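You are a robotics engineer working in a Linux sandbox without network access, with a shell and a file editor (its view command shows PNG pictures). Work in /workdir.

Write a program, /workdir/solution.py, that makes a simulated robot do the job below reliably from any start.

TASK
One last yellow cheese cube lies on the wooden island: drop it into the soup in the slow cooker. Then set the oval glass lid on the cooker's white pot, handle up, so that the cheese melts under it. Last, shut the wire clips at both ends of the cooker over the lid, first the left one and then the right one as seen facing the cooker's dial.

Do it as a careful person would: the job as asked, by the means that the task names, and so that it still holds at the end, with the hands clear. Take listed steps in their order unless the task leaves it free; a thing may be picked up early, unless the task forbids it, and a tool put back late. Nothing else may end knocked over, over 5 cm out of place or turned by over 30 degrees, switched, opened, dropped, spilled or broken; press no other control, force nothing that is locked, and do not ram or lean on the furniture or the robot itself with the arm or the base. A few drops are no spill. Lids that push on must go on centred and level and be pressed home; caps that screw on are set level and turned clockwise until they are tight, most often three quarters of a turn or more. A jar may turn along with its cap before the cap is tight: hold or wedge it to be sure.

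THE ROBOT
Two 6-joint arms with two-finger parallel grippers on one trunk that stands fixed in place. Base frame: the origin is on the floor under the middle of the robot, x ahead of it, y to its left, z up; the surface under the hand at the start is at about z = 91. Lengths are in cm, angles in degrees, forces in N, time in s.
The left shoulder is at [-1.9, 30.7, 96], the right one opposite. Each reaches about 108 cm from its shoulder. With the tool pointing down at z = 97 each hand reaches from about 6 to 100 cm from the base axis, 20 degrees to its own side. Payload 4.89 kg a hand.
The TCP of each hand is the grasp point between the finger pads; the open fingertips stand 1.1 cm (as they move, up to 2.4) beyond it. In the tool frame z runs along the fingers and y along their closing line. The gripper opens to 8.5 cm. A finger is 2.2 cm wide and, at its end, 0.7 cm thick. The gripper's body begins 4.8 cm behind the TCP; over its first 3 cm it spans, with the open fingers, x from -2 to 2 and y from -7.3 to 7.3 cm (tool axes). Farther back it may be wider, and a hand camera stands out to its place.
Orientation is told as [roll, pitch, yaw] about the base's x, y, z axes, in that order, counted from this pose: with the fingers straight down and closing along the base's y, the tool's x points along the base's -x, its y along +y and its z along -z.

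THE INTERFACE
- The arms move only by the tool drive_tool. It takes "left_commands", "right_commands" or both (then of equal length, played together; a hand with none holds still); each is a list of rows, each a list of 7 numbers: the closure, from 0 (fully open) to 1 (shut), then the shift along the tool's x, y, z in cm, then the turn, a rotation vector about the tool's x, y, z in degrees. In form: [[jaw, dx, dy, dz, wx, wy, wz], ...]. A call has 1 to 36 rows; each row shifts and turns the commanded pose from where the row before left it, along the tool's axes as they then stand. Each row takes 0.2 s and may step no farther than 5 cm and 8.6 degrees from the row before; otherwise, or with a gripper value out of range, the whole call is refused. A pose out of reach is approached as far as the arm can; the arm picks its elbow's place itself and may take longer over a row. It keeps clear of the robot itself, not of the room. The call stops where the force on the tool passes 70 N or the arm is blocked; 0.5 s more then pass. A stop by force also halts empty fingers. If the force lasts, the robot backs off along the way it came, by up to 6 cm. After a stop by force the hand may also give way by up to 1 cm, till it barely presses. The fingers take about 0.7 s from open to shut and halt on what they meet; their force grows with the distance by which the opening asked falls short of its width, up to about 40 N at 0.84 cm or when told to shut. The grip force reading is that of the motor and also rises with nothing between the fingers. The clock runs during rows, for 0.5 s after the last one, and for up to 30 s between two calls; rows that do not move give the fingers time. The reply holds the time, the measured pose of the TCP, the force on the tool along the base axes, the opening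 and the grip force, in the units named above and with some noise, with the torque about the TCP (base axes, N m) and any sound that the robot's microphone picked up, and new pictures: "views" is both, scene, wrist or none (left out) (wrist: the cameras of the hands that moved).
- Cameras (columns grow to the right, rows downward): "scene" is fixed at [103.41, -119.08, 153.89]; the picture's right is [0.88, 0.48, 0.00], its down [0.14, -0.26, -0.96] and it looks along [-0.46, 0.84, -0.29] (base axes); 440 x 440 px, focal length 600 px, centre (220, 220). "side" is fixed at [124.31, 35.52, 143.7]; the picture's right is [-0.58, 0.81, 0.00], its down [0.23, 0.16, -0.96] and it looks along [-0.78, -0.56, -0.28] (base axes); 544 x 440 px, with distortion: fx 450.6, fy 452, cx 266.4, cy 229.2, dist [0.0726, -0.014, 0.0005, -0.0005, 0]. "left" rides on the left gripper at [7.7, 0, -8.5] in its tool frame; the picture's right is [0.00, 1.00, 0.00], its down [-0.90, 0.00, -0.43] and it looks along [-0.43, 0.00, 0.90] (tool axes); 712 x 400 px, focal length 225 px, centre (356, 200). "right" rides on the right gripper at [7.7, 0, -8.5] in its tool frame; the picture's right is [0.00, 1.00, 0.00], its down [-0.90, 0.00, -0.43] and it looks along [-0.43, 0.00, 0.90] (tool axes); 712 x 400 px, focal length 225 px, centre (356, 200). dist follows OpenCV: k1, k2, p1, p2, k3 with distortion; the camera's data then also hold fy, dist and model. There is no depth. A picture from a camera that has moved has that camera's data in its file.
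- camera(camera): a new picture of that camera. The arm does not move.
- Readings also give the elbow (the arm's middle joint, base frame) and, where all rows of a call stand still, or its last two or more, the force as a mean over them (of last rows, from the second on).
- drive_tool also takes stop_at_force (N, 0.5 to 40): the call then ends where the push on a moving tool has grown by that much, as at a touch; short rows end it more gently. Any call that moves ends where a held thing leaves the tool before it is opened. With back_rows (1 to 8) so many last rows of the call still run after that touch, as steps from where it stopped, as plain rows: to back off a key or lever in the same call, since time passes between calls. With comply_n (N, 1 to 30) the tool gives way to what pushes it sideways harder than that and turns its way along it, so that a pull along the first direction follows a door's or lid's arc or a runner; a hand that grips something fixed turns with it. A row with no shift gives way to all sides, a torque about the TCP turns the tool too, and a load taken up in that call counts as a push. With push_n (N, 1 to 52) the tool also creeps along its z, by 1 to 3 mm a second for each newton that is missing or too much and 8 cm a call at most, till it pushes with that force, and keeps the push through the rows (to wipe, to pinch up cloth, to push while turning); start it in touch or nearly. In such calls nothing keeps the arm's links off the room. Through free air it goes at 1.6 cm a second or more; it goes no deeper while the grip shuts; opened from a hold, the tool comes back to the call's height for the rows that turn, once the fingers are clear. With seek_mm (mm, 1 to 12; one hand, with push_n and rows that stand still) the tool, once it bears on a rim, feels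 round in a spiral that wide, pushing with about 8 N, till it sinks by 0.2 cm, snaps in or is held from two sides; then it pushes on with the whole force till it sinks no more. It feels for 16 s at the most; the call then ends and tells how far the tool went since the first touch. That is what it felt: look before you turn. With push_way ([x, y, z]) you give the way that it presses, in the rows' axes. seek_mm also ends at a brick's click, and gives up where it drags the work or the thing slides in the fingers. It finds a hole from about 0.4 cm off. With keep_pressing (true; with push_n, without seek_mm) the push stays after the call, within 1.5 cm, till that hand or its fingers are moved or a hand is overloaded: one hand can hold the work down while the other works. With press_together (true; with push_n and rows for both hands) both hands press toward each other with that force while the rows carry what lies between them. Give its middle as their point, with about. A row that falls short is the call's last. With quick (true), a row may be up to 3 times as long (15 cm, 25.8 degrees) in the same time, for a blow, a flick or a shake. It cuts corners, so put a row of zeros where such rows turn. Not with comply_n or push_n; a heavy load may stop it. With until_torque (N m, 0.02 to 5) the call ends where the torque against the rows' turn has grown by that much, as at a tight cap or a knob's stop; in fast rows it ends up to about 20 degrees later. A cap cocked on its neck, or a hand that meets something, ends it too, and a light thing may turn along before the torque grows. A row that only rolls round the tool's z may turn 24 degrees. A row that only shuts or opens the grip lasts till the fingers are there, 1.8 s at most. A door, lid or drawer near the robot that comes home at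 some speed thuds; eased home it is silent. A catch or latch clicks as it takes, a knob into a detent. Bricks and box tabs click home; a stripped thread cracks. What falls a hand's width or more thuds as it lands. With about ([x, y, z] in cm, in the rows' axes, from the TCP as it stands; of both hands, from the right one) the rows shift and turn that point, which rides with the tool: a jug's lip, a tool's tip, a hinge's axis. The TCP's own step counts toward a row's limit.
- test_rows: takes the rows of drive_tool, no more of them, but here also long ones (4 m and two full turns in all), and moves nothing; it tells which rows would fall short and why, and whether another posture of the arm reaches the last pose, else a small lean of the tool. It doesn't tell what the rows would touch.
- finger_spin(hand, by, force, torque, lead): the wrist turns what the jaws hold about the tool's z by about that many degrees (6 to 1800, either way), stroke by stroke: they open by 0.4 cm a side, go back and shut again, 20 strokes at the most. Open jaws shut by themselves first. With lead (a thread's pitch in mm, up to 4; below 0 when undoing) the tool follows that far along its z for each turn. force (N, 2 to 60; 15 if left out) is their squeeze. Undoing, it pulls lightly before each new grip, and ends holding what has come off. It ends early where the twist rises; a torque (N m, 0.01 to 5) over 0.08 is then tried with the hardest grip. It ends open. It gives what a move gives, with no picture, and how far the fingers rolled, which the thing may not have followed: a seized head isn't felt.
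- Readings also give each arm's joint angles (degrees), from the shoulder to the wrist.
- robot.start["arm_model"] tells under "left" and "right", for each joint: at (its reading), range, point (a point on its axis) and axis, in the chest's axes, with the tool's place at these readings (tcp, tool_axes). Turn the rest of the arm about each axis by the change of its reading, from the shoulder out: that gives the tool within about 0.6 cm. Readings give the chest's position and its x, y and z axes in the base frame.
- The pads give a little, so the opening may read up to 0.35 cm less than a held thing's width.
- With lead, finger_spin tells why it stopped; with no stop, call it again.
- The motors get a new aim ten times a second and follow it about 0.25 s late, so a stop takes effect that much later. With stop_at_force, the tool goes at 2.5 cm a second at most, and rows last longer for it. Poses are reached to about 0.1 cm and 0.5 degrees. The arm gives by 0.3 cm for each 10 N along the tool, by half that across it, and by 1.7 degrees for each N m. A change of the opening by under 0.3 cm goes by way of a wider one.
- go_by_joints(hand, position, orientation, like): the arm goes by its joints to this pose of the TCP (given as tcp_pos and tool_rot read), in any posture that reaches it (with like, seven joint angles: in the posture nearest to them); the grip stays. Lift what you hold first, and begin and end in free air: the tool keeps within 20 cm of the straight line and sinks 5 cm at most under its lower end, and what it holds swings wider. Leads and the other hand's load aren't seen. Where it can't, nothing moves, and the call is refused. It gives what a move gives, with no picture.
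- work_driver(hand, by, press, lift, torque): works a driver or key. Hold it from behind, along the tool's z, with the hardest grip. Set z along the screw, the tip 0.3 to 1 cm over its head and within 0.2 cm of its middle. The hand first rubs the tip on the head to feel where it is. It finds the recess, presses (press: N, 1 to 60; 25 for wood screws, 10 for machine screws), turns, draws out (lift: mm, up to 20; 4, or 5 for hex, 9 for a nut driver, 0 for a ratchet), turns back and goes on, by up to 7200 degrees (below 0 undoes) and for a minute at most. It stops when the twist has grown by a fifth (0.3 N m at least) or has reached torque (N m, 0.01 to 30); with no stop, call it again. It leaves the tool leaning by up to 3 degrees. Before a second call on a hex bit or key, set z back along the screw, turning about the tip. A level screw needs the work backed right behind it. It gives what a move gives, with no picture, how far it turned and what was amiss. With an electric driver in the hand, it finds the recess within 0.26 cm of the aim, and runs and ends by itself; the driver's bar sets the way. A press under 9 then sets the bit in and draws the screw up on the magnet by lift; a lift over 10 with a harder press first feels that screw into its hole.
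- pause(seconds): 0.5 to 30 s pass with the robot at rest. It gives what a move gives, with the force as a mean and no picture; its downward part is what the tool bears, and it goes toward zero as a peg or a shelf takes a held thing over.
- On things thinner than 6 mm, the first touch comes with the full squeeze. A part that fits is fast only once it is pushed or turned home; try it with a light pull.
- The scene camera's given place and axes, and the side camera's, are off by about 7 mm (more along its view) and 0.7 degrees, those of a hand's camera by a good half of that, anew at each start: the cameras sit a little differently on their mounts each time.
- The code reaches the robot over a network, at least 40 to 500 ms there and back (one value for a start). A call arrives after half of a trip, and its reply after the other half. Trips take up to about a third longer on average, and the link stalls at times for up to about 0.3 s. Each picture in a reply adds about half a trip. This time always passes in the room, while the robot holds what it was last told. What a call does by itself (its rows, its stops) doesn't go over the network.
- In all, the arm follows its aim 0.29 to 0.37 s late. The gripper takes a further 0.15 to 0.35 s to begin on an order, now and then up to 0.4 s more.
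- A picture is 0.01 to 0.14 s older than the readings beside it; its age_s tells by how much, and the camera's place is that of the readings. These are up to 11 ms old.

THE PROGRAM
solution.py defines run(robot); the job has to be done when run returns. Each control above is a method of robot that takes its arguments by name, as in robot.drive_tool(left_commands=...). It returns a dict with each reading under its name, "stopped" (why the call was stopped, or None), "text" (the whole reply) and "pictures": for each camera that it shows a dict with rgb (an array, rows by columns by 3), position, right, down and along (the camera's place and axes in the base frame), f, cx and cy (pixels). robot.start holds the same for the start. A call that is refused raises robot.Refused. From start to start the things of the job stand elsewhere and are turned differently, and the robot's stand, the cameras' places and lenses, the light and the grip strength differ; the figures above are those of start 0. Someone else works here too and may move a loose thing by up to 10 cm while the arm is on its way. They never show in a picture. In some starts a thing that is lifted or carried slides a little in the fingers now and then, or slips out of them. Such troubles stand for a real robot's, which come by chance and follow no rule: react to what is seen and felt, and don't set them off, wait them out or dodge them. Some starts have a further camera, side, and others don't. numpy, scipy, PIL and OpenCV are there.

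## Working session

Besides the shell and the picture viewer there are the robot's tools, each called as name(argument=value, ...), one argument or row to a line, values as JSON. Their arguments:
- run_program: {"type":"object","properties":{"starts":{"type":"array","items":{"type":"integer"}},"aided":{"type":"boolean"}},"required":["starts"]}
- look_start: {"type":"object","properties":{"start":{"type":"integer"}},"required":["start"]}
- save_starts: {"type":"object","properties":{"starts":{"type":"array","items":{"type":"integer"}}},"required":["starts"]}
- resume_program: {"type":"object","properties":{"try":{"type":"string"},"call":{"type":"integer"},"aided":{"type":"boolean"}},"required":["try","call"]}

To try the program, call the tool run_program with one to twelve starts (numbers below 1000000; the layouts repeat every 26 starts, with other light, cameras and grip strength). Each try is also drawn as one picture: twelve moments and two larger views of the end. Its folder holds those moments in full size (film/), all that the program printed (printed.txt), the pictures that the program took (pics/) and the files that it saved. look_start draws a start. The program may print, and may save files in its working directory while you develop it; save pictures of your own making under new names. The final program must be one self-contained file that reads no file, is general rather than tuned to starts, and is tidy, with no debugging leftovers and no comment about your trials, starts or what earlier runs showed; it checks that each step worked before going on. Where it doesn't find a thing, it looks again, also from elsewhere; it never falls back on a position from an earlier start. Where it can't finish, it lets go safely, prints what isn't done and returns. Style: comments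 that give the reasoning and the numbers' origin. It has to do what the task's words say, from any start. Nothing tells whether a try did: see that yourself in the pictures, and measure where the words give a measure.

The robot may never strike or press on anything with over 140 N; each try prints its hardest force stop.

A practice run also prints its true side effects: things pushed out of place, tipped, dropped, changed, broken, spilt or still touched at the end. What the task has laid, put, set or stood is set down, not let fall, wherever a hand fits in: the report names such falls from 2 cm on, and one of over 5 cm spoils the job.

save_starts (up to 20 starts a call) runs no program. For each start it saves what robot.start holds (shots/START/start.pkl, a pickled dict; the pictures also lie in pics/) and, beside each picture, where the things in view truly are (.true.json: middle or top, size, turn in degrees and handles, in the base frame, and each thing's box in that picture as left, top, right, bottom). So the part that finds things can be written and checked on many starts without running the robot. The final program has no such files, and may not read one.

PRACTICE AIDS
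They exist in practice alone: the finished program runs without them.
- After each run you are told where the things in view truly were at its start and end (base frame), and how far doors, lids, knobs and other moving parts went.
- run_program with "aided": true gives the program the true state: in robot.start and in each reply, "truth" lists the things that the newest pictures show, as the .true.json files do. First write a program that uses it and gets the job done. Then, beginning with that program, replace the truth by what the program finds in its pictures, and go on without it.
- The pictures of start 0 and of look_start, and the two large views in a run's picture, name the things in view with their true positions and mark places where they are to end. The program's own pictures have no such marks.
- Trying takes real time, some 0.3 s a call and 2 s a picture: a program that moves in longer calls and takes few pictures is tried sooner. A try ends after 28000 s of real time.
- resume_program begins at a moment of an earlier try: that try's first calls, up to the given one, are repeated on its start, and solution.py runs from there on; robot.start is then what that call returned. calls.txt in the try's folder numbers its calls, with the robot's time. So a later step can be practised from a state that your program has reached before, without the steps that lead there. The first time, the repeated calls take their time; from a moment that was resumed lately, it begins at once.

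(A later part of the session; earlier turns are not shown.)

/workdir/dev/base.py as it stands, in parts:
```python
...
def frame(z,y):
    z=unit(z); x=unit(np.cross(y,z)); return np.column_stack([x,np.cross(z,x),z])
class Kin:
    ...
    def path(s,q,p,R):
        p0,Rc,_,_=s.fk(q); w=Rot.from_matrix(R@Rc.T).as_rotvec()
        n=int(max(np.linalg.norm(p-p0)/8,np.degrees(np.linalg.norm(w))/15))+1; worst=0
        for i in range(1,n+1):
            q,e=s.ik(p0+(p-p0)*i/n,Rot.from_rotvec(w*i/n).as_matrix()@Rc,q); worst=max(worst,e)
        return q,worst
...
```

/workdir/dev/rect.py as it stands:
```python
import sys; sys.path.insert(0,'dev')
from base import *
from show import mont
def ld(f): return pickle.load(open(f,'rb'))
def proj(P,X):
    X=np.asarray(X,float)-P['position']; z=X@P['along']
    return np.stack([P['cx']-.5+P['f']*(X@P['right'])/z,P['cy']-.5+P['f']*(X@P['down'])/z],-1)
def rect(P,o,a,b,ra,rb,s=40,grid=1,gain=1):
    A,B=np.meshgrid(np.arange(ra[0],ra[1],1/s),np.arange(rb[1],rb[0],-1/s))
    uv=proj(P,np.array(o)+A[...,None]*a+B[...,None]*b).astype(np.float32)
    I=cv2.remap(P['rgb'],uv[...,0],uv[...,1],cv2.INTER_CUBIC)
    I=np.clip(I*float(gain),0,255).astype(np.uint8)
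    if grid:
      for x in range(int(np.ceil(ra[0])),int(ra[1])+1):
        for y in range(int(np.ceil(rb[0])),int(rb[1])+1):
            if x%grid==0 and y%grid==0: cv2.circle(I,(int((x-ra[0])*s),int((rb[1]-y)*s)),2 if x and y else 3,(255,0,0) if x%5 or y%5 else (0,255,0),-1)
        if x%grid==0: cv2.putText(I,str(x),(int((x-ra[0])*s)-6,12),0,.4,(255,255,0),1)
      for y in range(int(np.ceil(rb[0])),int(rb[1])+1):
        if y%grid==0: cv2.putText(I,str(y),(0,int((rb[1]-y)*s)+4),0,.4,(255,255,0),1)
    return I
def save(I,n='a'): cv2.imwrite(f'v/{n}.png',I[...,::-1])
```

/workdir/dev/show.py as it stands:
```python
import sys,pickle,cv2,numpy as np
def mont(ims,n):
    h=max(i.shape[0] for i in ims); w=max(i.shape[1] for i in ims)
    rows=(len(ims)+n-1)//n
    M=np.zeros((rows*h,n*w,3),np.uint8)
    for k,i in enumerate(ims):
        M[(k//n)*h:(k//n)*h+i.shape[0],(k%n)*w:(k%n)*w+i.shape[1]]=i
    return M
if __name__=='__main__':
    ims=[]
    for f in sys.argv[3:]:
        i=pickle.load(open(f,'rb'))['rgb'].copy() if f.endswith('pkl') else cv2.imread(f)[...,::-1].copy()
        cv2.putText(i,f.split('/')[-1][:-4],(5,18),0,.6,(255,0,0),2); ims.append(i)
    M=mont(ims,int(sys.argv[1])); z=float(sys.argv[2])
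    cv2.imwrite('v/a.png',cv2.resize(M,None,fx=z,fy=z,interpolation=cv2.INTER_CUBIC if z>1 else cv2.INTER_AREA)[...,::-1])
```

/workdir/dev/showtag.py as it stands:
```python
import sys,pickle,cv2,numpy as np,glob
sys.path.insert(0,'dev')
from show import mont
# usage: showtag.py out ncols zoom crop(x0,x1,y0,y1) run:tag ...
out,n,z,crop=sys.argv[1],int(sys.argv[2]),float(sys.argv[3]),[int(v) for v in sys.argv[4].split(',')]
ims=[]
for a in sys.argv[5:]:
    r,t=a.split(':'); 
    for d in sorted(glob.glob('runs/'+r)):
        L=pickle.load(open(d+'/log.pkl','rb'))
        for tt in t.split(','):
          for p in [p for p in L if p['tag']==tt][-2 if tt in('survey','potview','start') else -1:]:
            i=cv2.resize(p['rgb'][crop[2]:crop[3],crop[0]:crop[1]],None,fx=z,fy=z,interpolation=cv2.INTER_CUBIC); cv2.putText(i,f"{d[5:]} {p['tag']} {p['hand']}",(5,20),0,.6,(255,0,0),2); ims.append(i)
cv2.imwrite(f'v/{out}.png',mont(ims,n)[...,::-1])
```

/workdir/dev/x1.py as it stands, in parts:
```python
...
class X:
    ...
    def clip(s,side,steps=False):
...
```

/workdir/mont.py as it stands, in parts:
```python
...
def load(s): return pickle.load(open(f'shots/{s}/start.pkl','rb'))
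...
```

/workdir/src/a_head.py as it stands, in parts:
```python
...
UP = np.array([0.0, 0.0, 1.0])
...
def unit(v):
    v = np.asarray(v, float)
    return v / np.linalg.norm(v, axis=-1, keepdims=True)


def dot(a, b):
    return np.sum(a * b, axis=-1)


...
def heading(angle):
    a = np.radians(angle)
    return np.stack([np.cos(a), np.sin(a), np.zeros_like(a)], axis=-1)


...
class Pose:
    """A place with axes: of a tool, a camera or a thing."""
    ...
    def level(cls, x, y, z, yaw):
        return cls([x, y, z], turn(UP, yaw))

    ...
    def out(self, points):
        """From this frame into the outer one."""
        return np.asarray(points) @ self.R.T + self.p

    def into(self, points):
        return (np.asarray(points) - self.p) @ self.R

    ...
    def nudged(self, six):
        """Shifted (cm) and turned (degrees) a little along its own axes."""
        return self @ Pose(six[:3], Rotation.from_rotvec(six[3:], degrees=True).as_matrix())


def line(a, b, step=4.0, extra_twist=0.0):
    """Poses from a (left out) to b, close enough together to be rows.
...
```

View /workdir/v/a.png

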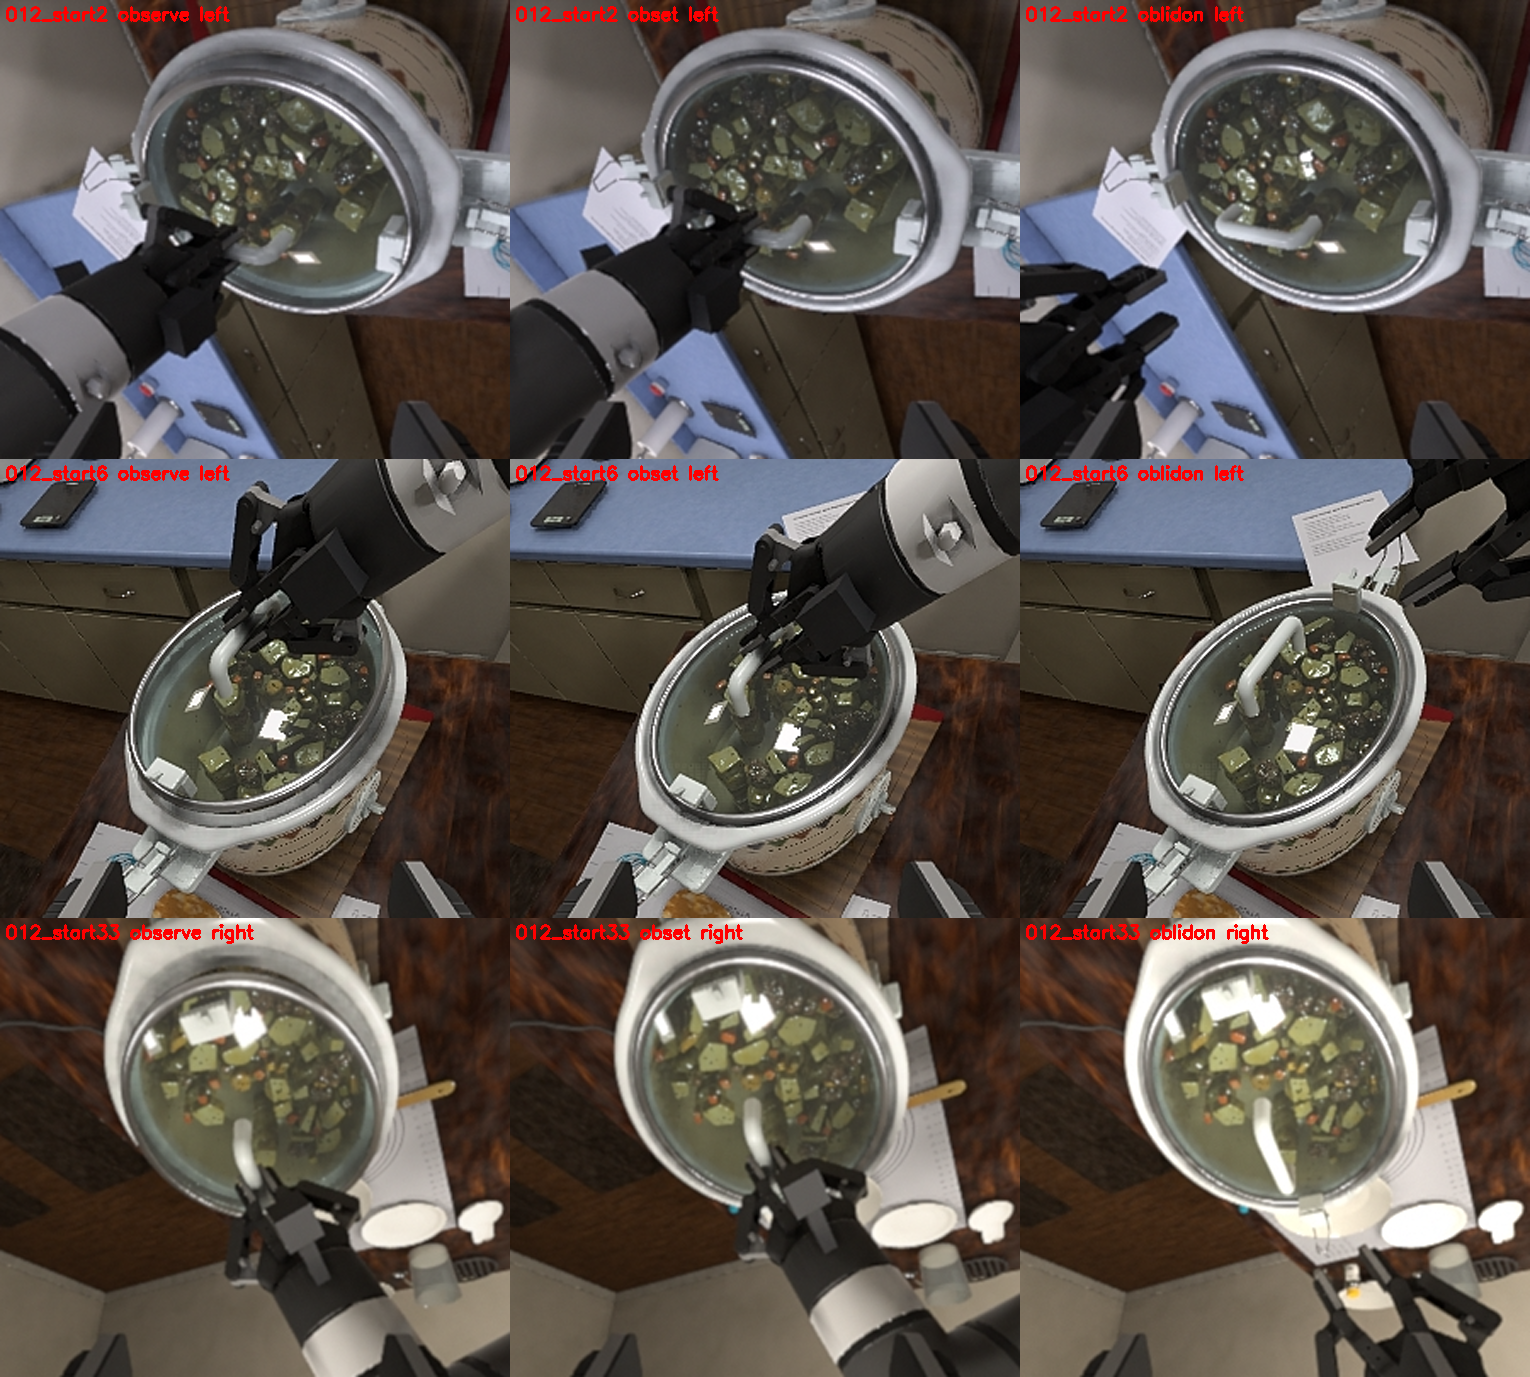

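View /workdir/v/b.png

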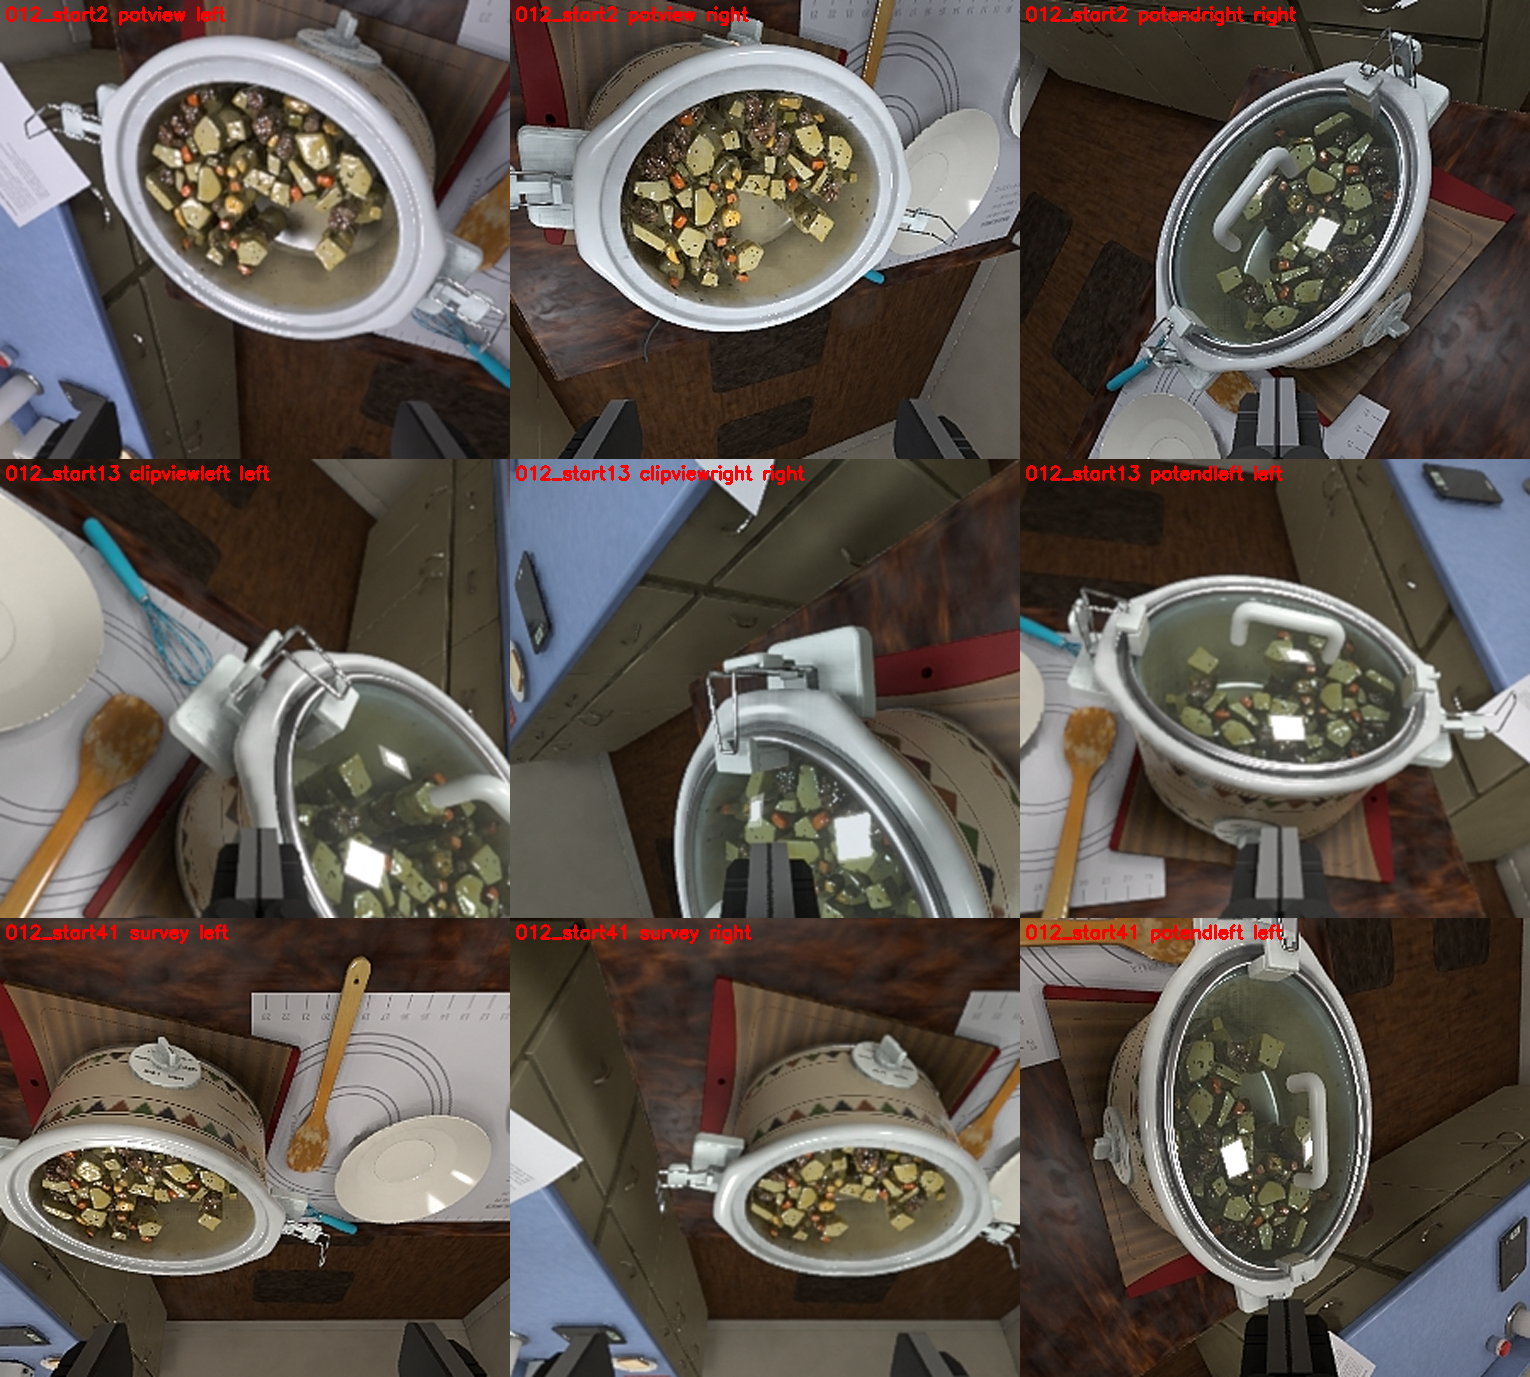

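```bash
cd /workdir && cat > dev/chk.py <<'EOF'
import pickle,glob,numpy as np
S=set()
for f in glob.glob('shots/*/start.pkl'):
    s=pickle.load(open(f,'rb'))
    for h in('left','right'):
        p=s['pictures'][h]; S.add((tuple(p.keys()),p['f'],p['cx'],p['cy'],p['rgb'].shape))
print(S)
L=pickle.load(open('runs/012_start2/log.pkl','rb')); p=L[4]
print({k:v for k,v in p.items() if k not in('rgb','T')}); print(p['T'])
EOF
python3 dev/chk.py | cut -c1-3500; sed -n 1,200p dev/rect.py >/dev/null; python3 dev/showtag.py a 3 0.7 0,712,0,400 '012_start2:start,potview' '012_start13:cube12,cube0,lid5open,over,clipviewleft'
```

```text
{(('position', 'right', 'down', 'along', 'f', 'cx', 'cy', 'age_s', 'rgb'), 225.0, 356.0, 200.0, (400, 712, 3))}
{'position': array([ 52.34,   4.62, 144.53]), 'right': array([ 0.0123,  0.9143, -0.4048]), 'down': array([0.7244, 0.2709, 0.6339]), 'along': array([ 0.6892, -0.3011, -0.6591]), 'f': 225.0, 'cx': 356.0, 'cy': 200.0, 'age_s': 0.022, 'tag': 'potview', 'hand': 'left', 'tcp': array([ 62.36,   2.21, 139.35]), 'R': array([[-0.95088531,  0.01168327,  0.30932284],
       [-0.11506977,  0.91433358, -0.3882693 ],
       [-0.28736052, -0.40479328, -0.86808199]]), 'gap': 8.55, 'seen': ['cheese cube', 'stoneware crock', 'glass lid', 'crock rim', 'left lid clip', 'right lid clip', 'potato chunk', 'potato chunk', 'potato chunk', 'melting cheese piece', 'carrot piece', 'beef crumble', 'potato chunk', 'beef crumble', 'potato chunk', 'celery piece']}
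{'cheese cube': {'name': 'cheese cube', 'centre': [45.6, -13.0, 91.8], 'size': [1.9, 1.8, 1.6], 'yaw': -106.0, 'tilt': 0, 'foot_top_z': [91.0, 92.6]}, 'stoneware crock': {'name': 'stoneware crock', 'centre': [70.0, -10.0, 105.5], 'size': [35.6, 28.1, 14.3], 'yaw': -104.0, 'tilt': 0, 'foot_top_z': [98.4, 112.7], 'handles': [[74.2, 6.9, 111.9], [65.8, -26.9, 111.9]]}, 'glass lid': {'name': 'glass lid', 'centre': [31.3, 3.0, 94.8], 'size': [30.7, 24.7, 7.5], 'yaw': 0.0, 'tilt': 0, 'foot_top_z': [91.0, 98.5], 'handles': [[31.3, 3.0, 97.5]]}, 'crock rim': {'name': 'crock rim', 'top': [70.0, -10.0, 111.8], 'size': [2.4, 2.4], 'yaw': -104.0}, 'left lid clip': {'name': 'left lid clip', 'centre': [74.8, 11.6, 111.1], 'handles': [[75.0, 12.1, 111.0]], 'moves': 'turns', 'axis': [0.97, -0.24, 0.0], 'pivot': [74.0, 8.3, 110.3], 'now': 16.0, 'shut_open': [90.0, 16.0]}, 'right lid clip': {'name': 'right lid clip', 'centre': [63.7, -31.2, 111.1], 'handles': [[63.6, -31.8, 111.0]], 'moves': 'turns', 'axis': [-0.97, 0.24, 0.0], 'pivot': [64.5, -28.0, 110.3], 'now': 16.0, 'shut_open': [90.0, 16.0]}, 'carrot piece': {'name': 'carrot piece', 'centre': [65.9, -3.9, 109.6], 'size': [1.6, 1.3, 2.2], 'yaw': -104.0, 'tilt': 0, 'foot_top_z': [108.5, 110.7]}, 'beef crumble': {'name': 'beef crumble', 'centre': [61.4, -5.5, 109.4], 'size': [1.6, 1.5, 1.9], 'yaw': -104.0, 'tilt': 0, 'foot_top_z': [108.5, 110.4]}, 'potato chunk': {'name': 'potato chunk', 'centre': [65.8, -6.0, 109.7], 'size': [3.4, 2.2, 2.4], 'yaw': -104.0, 'tilt': 0, 'foot_top_z': [108.5, 111.0]}, 'melting cheese piece': {'name': 'melting cheese piece', 'centre': [61.7, -4.0, 109.4], 'size': [1.5, 0.8, 1.9], 'yaw': -104.0, 'tilt': 0, 'foot_top_z': [108.5, 110.4]}, 'celery piece': {'name': 'celery piece', 'centre': [67.7, -4.9, 109.4],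 'size': [1.4, 1.4, 1.8], 'yaw': -104.0, 'tilt': 0, 'foot_top_z': [108.5, 110.3]}}
```

```bash
cd /workdir && cat > src/c_shapes.py <<'EOF'
# -------------------------------------------------------------------- shapes
class Wires:
    """Short pieces of round wire, whose outlines stand for a thing's.

    A piece of a solid's rounded edge is an outline only where its normal
    lies within `span` degrees of `facing`; that of a rod is one all round.
    A shiny rod shows no dependable outline, but a highlight along its top.
    """

    def __init__(self, points, radius, facing=UP, span=180, shiny=False, step=0.6):
        points = np.asarray(points, float)
        along = np.r_[0, np.cumsum(np.linalg.norm(np.diff(points, axis=0), axis=1))]
        cuts = np.linspace(0, along[-1], max(2, int(along[-1] / step) + 1))

        def at(values, places):
            values = np.broadcast_to(values, points.shape)
            return np.column_stack([np.interp(places, along, column) for column in values.T])

        middles = (cuts[1:] + cuts[:-1]) / 2
        self.table = np.column_stack([
            at(points, middles), unit(np.diff(at(points, cuts), axis=0)),
            unit(at(facing, middles)),
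            np.tile([radius, np.cos(np.radians(span)), shiny, cuts[1]], (len(middles), 1))])

    def __add__(self, other):
        both = copy.copy(self)
        both.table = np.vstack([self.table, other.table])
        return both

    def outline(self, eye):
        """For an eye in the thing's frame: points, outward normals, shininess, lengths."""
        point, tangent, facing = np.split(self.table[:, :9], 3, axis=1)
        radius, limit, shiny, length = self.table[:, 9:].T
        view = unit(eye - point)
        beside = unit(np.cross(tangent, view))
        # The lamps hang overhead; a highlight is where the normal halves
        # the angle between their light and the view.
        halfway = view + UP
        halfway = unit(halfway - tangent * dot(halfway, tangent)[:, None])
        parts = [(halfway, beside, shiny > 0)]
        parts += [(normal, normal, (shiny == 0) & (dot(normal, facing) >= limit))
                  for normal in (beside, -beside)]
        points = [(point + radius[:, None] * out)[seen] for out, _, seen in parts]
        return (np.vstack(points), np.vstack([normal[seen] for _, normal, seen in parts]),
                *(np.concatenate([column[seen] for *_, seen in parts])
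                  for column in (shiny > 0, length)))


def oval(half_x, half_y, z, angles=np.arange(0, 361, 3)):
    return heading(np.asarray(angles, float)) * [half_x, half_y, 0] + UP * z


def box(centre, size, radius, step=0.6):
    """The twelve edges of a box that is rounded by a radius."""
    half, edges = np.array(size) / 2 - radius, []
    for axis, signs in itertools.product(range(3), itertools.product((-1, 1), repeat=2)):
        facing = np.insert(signs, axis, 0)
        ends = [centre + half * np.insert(signs, axis, end) for end in (-1, 1)]
        edges.append(Wires(ends, radius, facing, 45, step=step))
    return sum(edges[1:], edges[0])
EOF
cat > src/c_sight.py <<'EOF'
# --------------------------------------------------------------------- sight
class Picture:
    """A hand camera's picture, and which parts of it the robot hides."""

    def __init__(self, data, hand, gap, balls):
        self.hand, self.gap, self.balls = hand, gap, balls
        axes = np.column_stack([data["right"], data["down"], data["along"]])
        self.camera = Pose(data["position"], Rotation.from_matrix(axes).as_matrix())
        # Pixel centres lie half a pixel inside the picture's corner.
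        self.f, self.centre = data["f"], np.array([data["cx"], data["cy"]]) - 0.5
        self.rgb = data["rgb"].astype(np.float32)
        red, green, blue = np.moveaxis(self.rgb, 2, 0)
        # Wood and soup have little blue; wood has little green as well.
        self.tones = {"white": np.minimum(np.minimum(red, green), blue),
                      "yellow": 2 * green - red / 2 - 1.5 * blue}
        free = np.zeros(red.shape, np.uint8)
        free[3:-3, 3:-3] = 1
        # The hand's own fingers, as traced in its pictures with 10 px to spare.
        tip = 20 * gap / 2
        for side in (-1, 1):
            finger = [(tip - 14, 215), (tip + 28, 215), (tip + 65, 272), (tip + 135, 280),
                      (356, 400), (0, 400), (0, 345), (tip - 14, 345)]
            cv2.fillPoly(free, [np.int32([(data["cx"] + side * u, v) for u, v in finger])], 0)
        self.free = free

    def project(self, local):
        """Pixels for points in the camera's frame."""
        return self.centre + self.f * local[..., :2] / np.maximum(local[..., 2:], 0.1)

    @staticmethod
    def sample(image, pixels):
        return ndimage.map_coordinates(image, [pixels[..., 1], pixels[..., 0]], order=1)

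    def shows(self, camera, points):
        """Whether points are in the picture and not behind a hand or an arm."""
        local = camera.into(points)
        seen = (local[..., 2] > 3) & (self.sample(self.free, self.project(local)) > 0)
        rays, reach = unit(points - camera.p), np.linalg.norm(local, axis=-1)
        for centre, radius in zip(*self.balls):
            nearest = np.clip(rays @ (centre - camera.p), 0, reach)
            seen &= np.linalg.norm(camera.p + rays * nearest[..., None] - centre, axis=-1) > radius
        return seen

    def contrasts(self, tone, pixels, normals, shiny, scale, reach):
        """Searches across outlines: offsets (px) to the best edge or highlight, its contrast.

        scale is each point's px per cm, reach how many px to look to either side.
        """
        steps = np.linspace(-1, 1, 25)
        offsets = reach[:, None] * steps
        tangents = normals[:, ::-1] * [1, -1]

        def profile(shift):
            centres = pixels[:, None] + (offsets + shift[:, None])[..., None] * normals[:, None]
            return np.mean([self.sample(self.tones[tone], centres + tangents[:, None] * along)
                            for along in (-1, 0, 1)], axis=0)

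        # The steel ring's highlight has died away 0.3 cm to either side.
        width = np.where(shiny, np.maximum(1.8, 0.3 * scale), np.maximum(1.0, 0.07 * scale))
        inside, middle, outside = profile(-width), profile(0 * width), profile(width)
        contrast = np.where(shiny[:, None], middle - (inside + outside) / 2
                            - np.abs(inside - outside) / 4, inside - outside)
        # Among peaks, nearer ones are preferred.
        peaks = np.zeros_like(contrast)
        inner = contrast[:, 1:-1]
        peaks[:, 1:-1] = inner * ((inner >= contrast[:, :-2]) & (inner >= contrast[:, 2:]))
        best = np.clip(np.argmax(peaks * (1 - 0.6 * steps ** 2), axis=1), 1, len(steps) - 2)
        rows = np.arange(len(best))
        before, peak, after = (contrast[rows, best + k] for k in (-1, 0, 1))
        between = np.clip((after - before) / np.maximum(4 * peak - 2 * (before + after), 1e-6), -1, 1)
        return offsets[rows, best] + between * reach * (steps[1] - steps[0]), peaks[rows, best]
EOF
cat > dev/lib.py <<'EOF'
import pickle,sys,glob,copy
sys.path.insert(0,'dev')
from show import mont
for f in ('a_head','b_arm','c_shapes','c_sight','d_plan'): exec(open(f'src/{f}.py').read())
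NOB=(np.zeros((0,3)),np.zeros(0))
def logs(pat): 
    for d in sorted(glob.glob('runs/'+pat)):
        try: yield d[5:],pickle.load(open(d+'/log.pkl','rb'))
        except FileNotFoundError: pass
def tpot(p): t=p['T']['stoneware crock']; return Pose.level(*t['centre'][:2],111.8,t['yaw'])
def tlid(p): t=p['T']['glass lid']; return Pose.level(*t['centre'][:2],t['centre'][2]-3.75,t['yaw'])
def tcube(p): t=p['T']['cheese cube']; return Pose.level(*t['centre'],t['yaw'])
def pic(p,balls=NOB): return Picture(p,p['hand'],p['gap'],balls)
def save(I,n='a'): cv2.imwrite(f'v/{n}.png',np.clip(I,0,255).astype(np.uint8)[...,::-1])
def rect(P,cam,frame,ra,rb,s=30,grid=1,gain=1,a=(1,0,0),b=(0,1,0),o=(0,0,0)):
    A,B=np.meshgrid(np.arange(ra[0],ra[1],1/s),np.arange(rb[1],rb[0],-1/s))
    uv=P.project(cam.into(frame.out(np.array(o)+A[...,None]*np.array(a)+B[...,None]*np.array(b)))).astype(np.float32)
    I=np.clip(cv2.remap(P.rgb,uv[...,0],uv[...,1],cv2.INTER_CUBIC)*gain,0,255).astype(np.uint8)
    if grid:
      for x in range(int(np.ceil(ra[0])),int(ra[1])+1):
        for y in range(int(np.ceil(rb[0])),int(rb[1])+1):
            cv2.circle(I,(int((x-ra[0])*s),int((rb[1]-y)*s)),1 if x%5 or y%5 else 2,(255,0,0) if x%5 or y%5 else (0,255,0),-1)
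        if s>25 or x%2==0: cv2.putText(I,str(x),(int((x-ra[0])*s)-6,12),0,.4,(255,255,0),1)
      for y in range(int(np.ceil(rb[0])),int(rb[1])+1): cv2.putText(I,str(y),(0,int((rb[1]-y)*s)+4),0,.4,(255,255,0),1)
    return I
EOF
cat > dev/t1.py <<'EOF'
exec(open('dev/lib.py').read())
ims=[]
for n,L in logs('012_start13'):
    for t in ('start','cube12','cube0','lid5open','over','clipviewleft'):
        p=[p for p in L if p['tag']==t][-1]; P=pic(p); I=P.rgb.copy(); I[P.free==0]+=[60,0,0]; ims.append(I.clip(0,255).astype(np.uint8))
save(cv2.resize(mont(ims,3),None,fx=.7,fy=.7,interpolation=cv2.INTER_AREA))
ims=[]
for n,L in logs('012_start[2]'):
    for p in L:
        if p['tag']=='potview': P=pic(p); ims.append(rect(P,P.camera,tpot(p),(-26,26),(-16,16),15,o=(0,0,.4)))
save(mont(ims,2),'b')
EOF
python3 dev/t1.py
```

```text
(no output)
```

View /workdir/v/a.png

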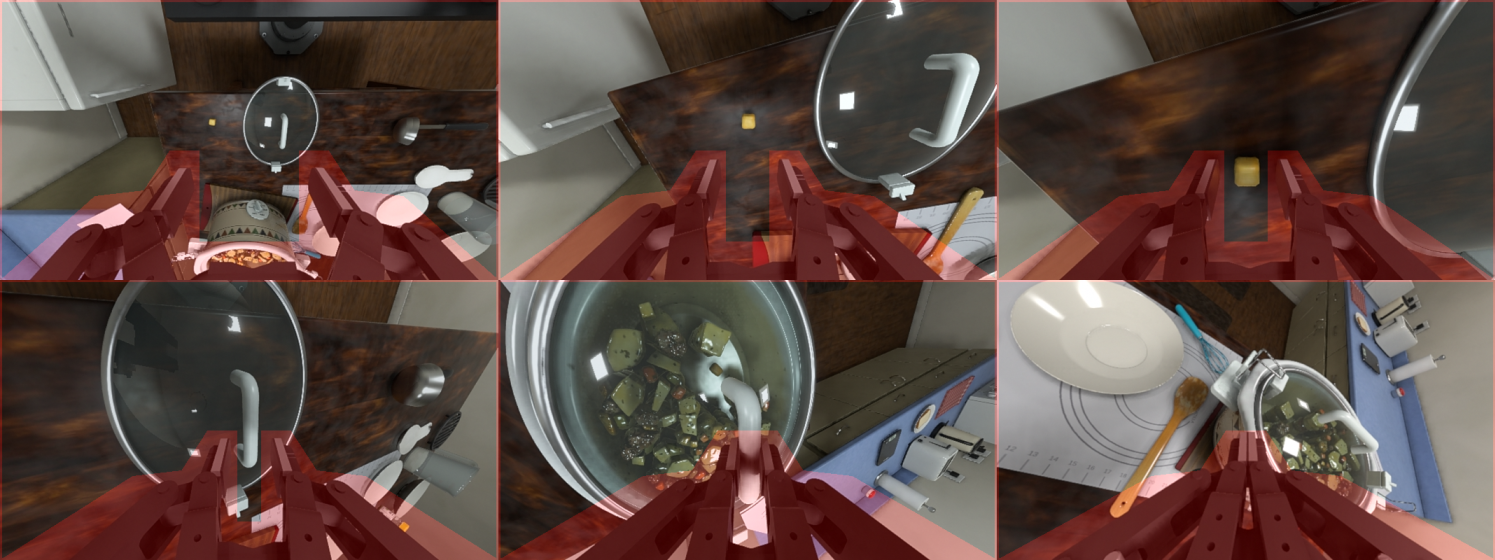

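View /workdir/v/b.png

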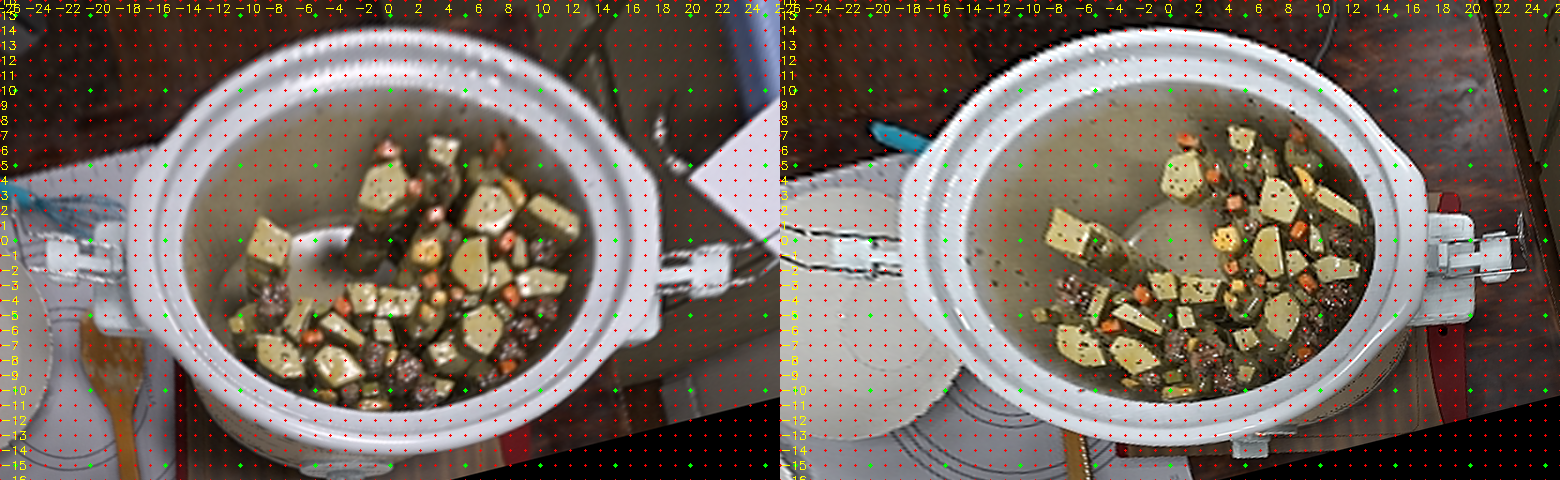

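```bash
cd /workdir && cat > dev/cal.py <<'EOF'
exec(open('dev/lib.py').read())
from scipy.spatial import cKDTree
S0=dict(a1=16.35,b1=13.4,h1=.25,r1=.65,ex=17.15,ey=3.0,eh=.1,er=.65,a2=13.9,b2=11.0,h2=-.6,r2=.5,
        a3=14.9,b3=11.9,h3=.45,r3=.45,lx=4.35,bh=6.5,br=.75,cr=1.2,
        cx=14.35,cy=-.75,cz=2.9,sx=2.3,sy=3.1,sz=1.2,dx=0.,dy=-13.9,dz=-13.5,dr=3.3)
def parts(s):
    g=type('S',(),s); P={}
    for k,sg in enumerate((1,-1)):
        an=np.arange(34,147,4)*sg
        P[f'pot lip{k}']=Wires(oval(g.a1,g.b1,g.h1,an),g.r1,heading(an*1.),90)
        e=oval(g.a1,g.b1,g.h1,[32])[0]
        pts=np.array([[e[0],-e[1],e[2]],[g.ex,-g.ey,g.eh],[g.ex,g.ey,g.eh],e])*[sg,1,1]
        P[f'pot ear{k}']=Wires(pts,g.er,[sg,0,0],90)
        P[f'lid catch{k}']=box([sg*g.cx,g.cy,g.cz],[g.sx,g.sy,g.sz],.15)
    an=np.arange(0,361,3.)
    P['pot inner']=Wires(oval(g.a2,g.b2,g.h2),g.r2,-heading(an),90)
    P['lid ring']=Wires(oval(g.a3,g.b3,g.h3),g.r3,shiny=True)
    b=np.radians(np.arange(0,91,15)); half=np.vstack([[g.lx,0,3.6],np.column_stack([g.lx-g.cr+g.cr*np.cos(b),0*b,g.bh-g.cr+g.cr*np.sin(b)])])
    P['lid handle']=Wires(np.vstack([half,half[::-1]*[-1,1,1]]),g.br)
    an=np.arange(0,361,15.); d=heading(an)[:,[0,2,1]]
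    P['pot dial']=Wires(d*(g.dr-.2)+[g.dx,g.dy,g.dz],.2,d,90)
    return P
USE={'start':'lid','survey':'pot lid','potview':'pot lid','cube12':'lid','overpot':'pot','lid14open':'lid','lid5open':'lid','lid0open':'lid','oblidon':'potout lid','potendleft':'potout lid','potendright':'potout lid','lidon':'potout lid'}
def outline(W,thing,P,cam):
    pt,nr,sh,ln=W.outline(thing.into(cam.p)); w=thing.out(pt); loc=cam.into(w); uv=P.project(loc)
    n=unit(P.project(cam.into(thing.out(pt+nr*.01)))-uv+1e-9)
    return w,loc,uv,n,sh,ln,pt
def items(pat='01[12]*'):
    I=[]
    for n,L in logs(pat):
        for p in L:
            u=USE.get(p['tag'],'').split()
            if not u: continue
            if p['tag'] in('oblidon','lidon','potendleft','potendright') and (p['T']['glass lid']['tilt']>0 or tlid(p).p[2]<100): continue
            if 'lid' in u and p['tag'] not in('start','survey','potview') and 'glass lid' not in p['seen']: continue
            names=[]
            for k in parts(S0):
                if k.startswith('lid') and 'lid' in u: names.append(k)
                if k.startswith('pot') and ('pot' in u or 'potout' in u and k!='pot inner'): names.append(k)
            I.append(dict(run=n,p=p,P=pic(p),names=names,key=(n,p['hand']),th={'pot':tpot(p),'lid':tlid(p)}))
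    return I
def measure(it,W,cam,win):
    out={}
    for k in it['names']:
        w,loc,uv,n,sh,ln,pt=outline(W[k],it['th'][k[:3]],it['P'],cam); ok=it['P'].shows(cam,w)
        if ok.sum()<2: continue
        sc=225/loc[ok,2]; off,c=it['P'].contrasts('white',uv[ok],n[ok],sh[ok],sc,np.maximum(2.5,win*sc))
        out[k]=dict(m=uv[ok]+off[:,None]*n[ok],n=n[ok],c=c,sc=sc,off=off,loc=loc[ok],pt=pt[ok],uv=uv[ok])
    return out
def weights(d,win):
    s=np.hypot(.4,.05*d['sc']); t=np.maximum(1.3,win*d['sc']*.7)
    return np.clip(d['c']/40,0,1)*np.clip(1-(d['off']/t)**2,0,1)**2/s**2
def calibrate(I,S,free,mounts,wins):
    keys=sorted(mounts); 
    for win in wins:
        W=parts(S); Wd=[parts({**S,k:S[k]+.03}) for k in free]
        ch=[[k for k in W if W[k].table.shape!=V[k].table.shape or not np.allclose(W[k].table,V[k].table)] for V in Wd]
        N=6*len(keys)+len(free); H=np.zeros((N,N)); b=np.zeros(N)
        for j,k in enumerate(keys): H[6*j:6*j+6,6*j:6*j+6]+=np.eye(6)/.3**2; b[6*j:6*j+6]-=mounts[k]/.3**2
        for j,k in enumerate(free): H[6*len(keys)+j,6*len(keys)+j]+=1/.3**2; b[6*len(keys)+j]-=(S[k]-S0[k])/.3**2
        for it in I:
            cam=it['P'].camera.nudged(mounts[it['key']]); M=measure(it,W,cam,win); it['M']=M; j=keys.index(it['key'])
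            for k,d in M.items():
                X=d['loc']; g=np.column_stack([d['n'],-dot(d['n'],X[:,:2])/X[:,2]])*d['sc'][:,None]
                J=np.zeros((len(X),N)); J[:,6*j:6*j+6]=-np.column_stack([g,np.radians(np.cross(X,g))])
                for q,V in enumerate(Wd):
                    if k in ch[q]:
                        o=outline(V[k],it['th'][k[:3]],it['P'],cam); i=cKDTree(np.column_stack([o[2],o[3]*3])).query(np.column_stack([d['uv'],d['n']*3]))[1]
                        J[:,6*len(keys)+q]=np.clip(dot(o[2][i]-d['uv'],unit(d['n']+o[3][i]))/.03,-2*d['sc'],2*d['sc'])
                w=weights(d,win)/10; H+=J.T@(J*w[:,None]); b+=J.T@(w*d['off'])
        x=np.linalg.solve(H,b)
        for j,k in enumerate(keys): mounts[k]=mounts[k]+x[6*j:6*j+6]
        for j,k in enumerate(free): S[k]+=x[6*len(keys)+j]
    return S,mounts
def report(I):
    R={}
    for it in I:
        for k,d in it['M'].items(): R.setdefault(k,[]).append(np.column_stack([d['off']/d['sc'],d['c'],d['off']]))
    for k,r in R.items():
        r=np.vstack(r); ok=r[:,1]>15; print(f'{k:12s} n {len(r):5d} strong {ok.mean():.2f} med c {np.median(r[:,1]):4.0f} off cm med {np.median(r[ok,0]):+.3f} mad {np.median(abs(r[ok,0])):.3f} px mad {np.median(abs(r[ok,2])):.2f}')
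def overlay(it,z=4,keys=None,box_=None):
    M={k:d for k,d in it['M'].items() if keys is None or any(q in k for q in keys)}
    uv=np.vstack([d['uv'] for d in M.values()]); lo=np.maximum(uv.min(0).astype(int)-8,0); hi=uv.max(0).astype(int)+8
    if z<0: z=-z/max(hi-lo)
    I=cv2.resize(it['P'].rgb[lo[1]:hi[1],lo[0]:hi[0]],None,fx=z,fy=z,interpolation=cv2.INTER_CUBIC).clip(0,255).astype(np.uint8)
    for d in M.values():
        for a,m,c in zip(d['uv'],d['m'],d['c']):
            a=tuple(((a-lo+.5)*z).astype(int).tolist()); m=tuple(((m-lo+.5)*z).astype(int).tolist())
            if c>15: cv2.line(I,a,m,(0,255,0),1)
            cv2.circle(I,a,1,(255,0,0),-1)
    cv2.putText(I,it['run']+' '+it['p']['tag'],(3,14),0,.5,(255,255,0),1)
    return I
if __name__=='__main__':
    I=items('012*'); print(len(I)); mounts={it['key']:np.zeros(6) for it in I}; S=dict(S0)
    calibrate(I,S,[],mounts,(1.2,1,.8,.6,.5)); report(I)
    calibrate(I,S,[k for k in S if k not in()],mounts,(.6,.5,.4,.3,.3,.25)); report(I)
    print({k:round(v,2) for k,v in S.items()})
    for k,m in mounts.items(): print(k,m.round(2))
    pickle.dump((S,mounts),open('dev/cal.pkl','wb'))
    sel=[it for it in I if it['run']=='012_start41' and it['p']['tag'] in('potview','lid14open','oblidon','potendleft','survey')]
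    save(mont([overlay(it,-520,['pot'] if it['p']['tag'] in('potview','survey') else None) for it in sel[1:7]],3))
EOF
time python3 dev/cal.py
```

```text
90
lid catch1   n   700 strong 0.77 med c   56 off cm med -0.007 mad 0.237 px mad 1.39
lid ring     n  7557 strong 0.92 med c  100 off cm med -0.103 mad 0.131 px mad 0.79
lid handle   n  2647 strong 0.91 med c   85 off cm med -0.002 mad 0.072 px mad 0.55
lid catch0   n   770 strong 0.74 med c   58 off cm med -0.003 mad 0.232 px mad 1.43
pot lip0     n  2523 strong 1.00 med c  165 off cm med +0.034 mad 0.048 px mad 0.25
pot ear0     n  1140 strong 0.87 med c  112 off cm med +0.120 mad 0.166 px mad 0.97
pot lip1     n  2414 strong 0.98 med c   73 off cm med +0.015 mad 0.078 px mad 0.55
pot ear1     n  1290 strong 0.90 med c   57 off cm med +0.102 mad 0.173 px mad 0.95
pot inner    n  3631 strong 0.62 med c   18 off cm med -0.085 mad 0.275 px mad 1.42
pot dial     n  1488 strong 0.40 med c    9 off cm med -0.031 mad 0.236 px mad 1.21
lid catch1   n   622 strong 0.84 med c   66 off cm med -0.034 mad 0.096 px mad 0.56
lid ring     n  7525 strong 0.90 med c  100 off cm med -0.007 mad 0.073 px mad 0.44
lid handle   n  2766 strong 0.90 med c   85 off cm med -0.003 mad 0.043 px mad 0.33
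lid catch0   n   682 strong 0.79 med c   70 off cm med -0.032 mad 0.112 px mad 0.70
pot lip0     n  2523 strong 1.00 med c  165 off cm med +0.000 mad 0.030 px mad 0.16
pot ear0     n  1136 strong 0.90 med c  119 off cm med +0.003 mad 0.073 px mad 0.43
pot lip1     n  2412 strong 0.97 med c   72 off cm med +0.001 mad 0.050 px mad 0.35
pot ear1     n  1289 strong 0.90 med c   58 off cm med -0.004 mad 0.078 px mad 0.43
pot inner    n  3685 strong 0.65 med c   19 off cm med -0.009 mad 0.173 px mad 0.89
pot dial     n  1487 strong 0.39 med c    8 off cm med -0.030 mad 0.216 px mad 1.12
{'a1': np.float64(16.19), 'b1': np.float64(13.21), 'h1': np.float64(0.2), 'r1': np.float64(0.84), 'ex': np.float64(16.78), 'ey': np.float64(3.52), 'eh': np.float64(0.18), 'er': np.float64(0.88), 'a2': np.float64(14.24), 'b2': np.float64(11.17), 'h2': np.float64(-0.92), 'r2': np.float64(0.57), 'a3': np.float64(14.79), 'b3': np.float64(11.81), 'h3': np.float64(0.41), 'r3': np.float64(0.42), 'lx': np.float64(4.5), 'bh': np.float64(6.53), 'br': np.float64(0.74), 'cr': np.float64(1.21), 'cx': np.float64(14.23), 'cy': np.float64(-0.69), 'cz': np.float64(3.4), 'sx': np.float64(2.01), 'sy': np.float64(3.07), 'sz': np.float64(1.37), 'dx': np.float64(-0.01), 'dy': np.float64(-13.87), 'dz': np.float64(-13.4), 'dr': np.float64(3.3)}
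('012_start13', 'left') [-0.08  0.45  0.13 -0.2  -0.44 -0.24]
('012_start13', 'right') [-0.09  0.07  0.44 -0.07 -0.12  0.23]
('012_start2', 'left') [-0.16  0.15  0.13  0.02  0.39 -0.29]
('012_start2', 'right') [ 0.05  0.14 -0.8   0.1  -0.49  0.25]
('012_start24', 'left') [ 0.11  0.39  0.18 -0.47  0.05  0.05]
('012_start24', 'right') [-0.15  0.28  0.35 -0.01  0.11  0.29]
('012_start33', 'left') [ 0.22  0.09 -1.09 -0.03 -0.12 -0.03]
('012_start33', 'right') [-0.02 -0.32 -0.7   0.07 -0.1   0.09]
('012_start41', 'left') [-0.42  0.16  0.01 -0.02  0.26  0.21]
('012_start41', 'right') [ 0.23 -0.04  0.44  0.06  0.3   0.26]
('012_start6', 'left') [-0.13 -0.09 -0.35 -0.48  0.03 -0.  ]
('012_start6', 'right') [ 0.39 -0.16  0.5  -0.47 -0.09  0.77]
real	0m17.725s
user	0m27.230s
sys	0m0.951s
```

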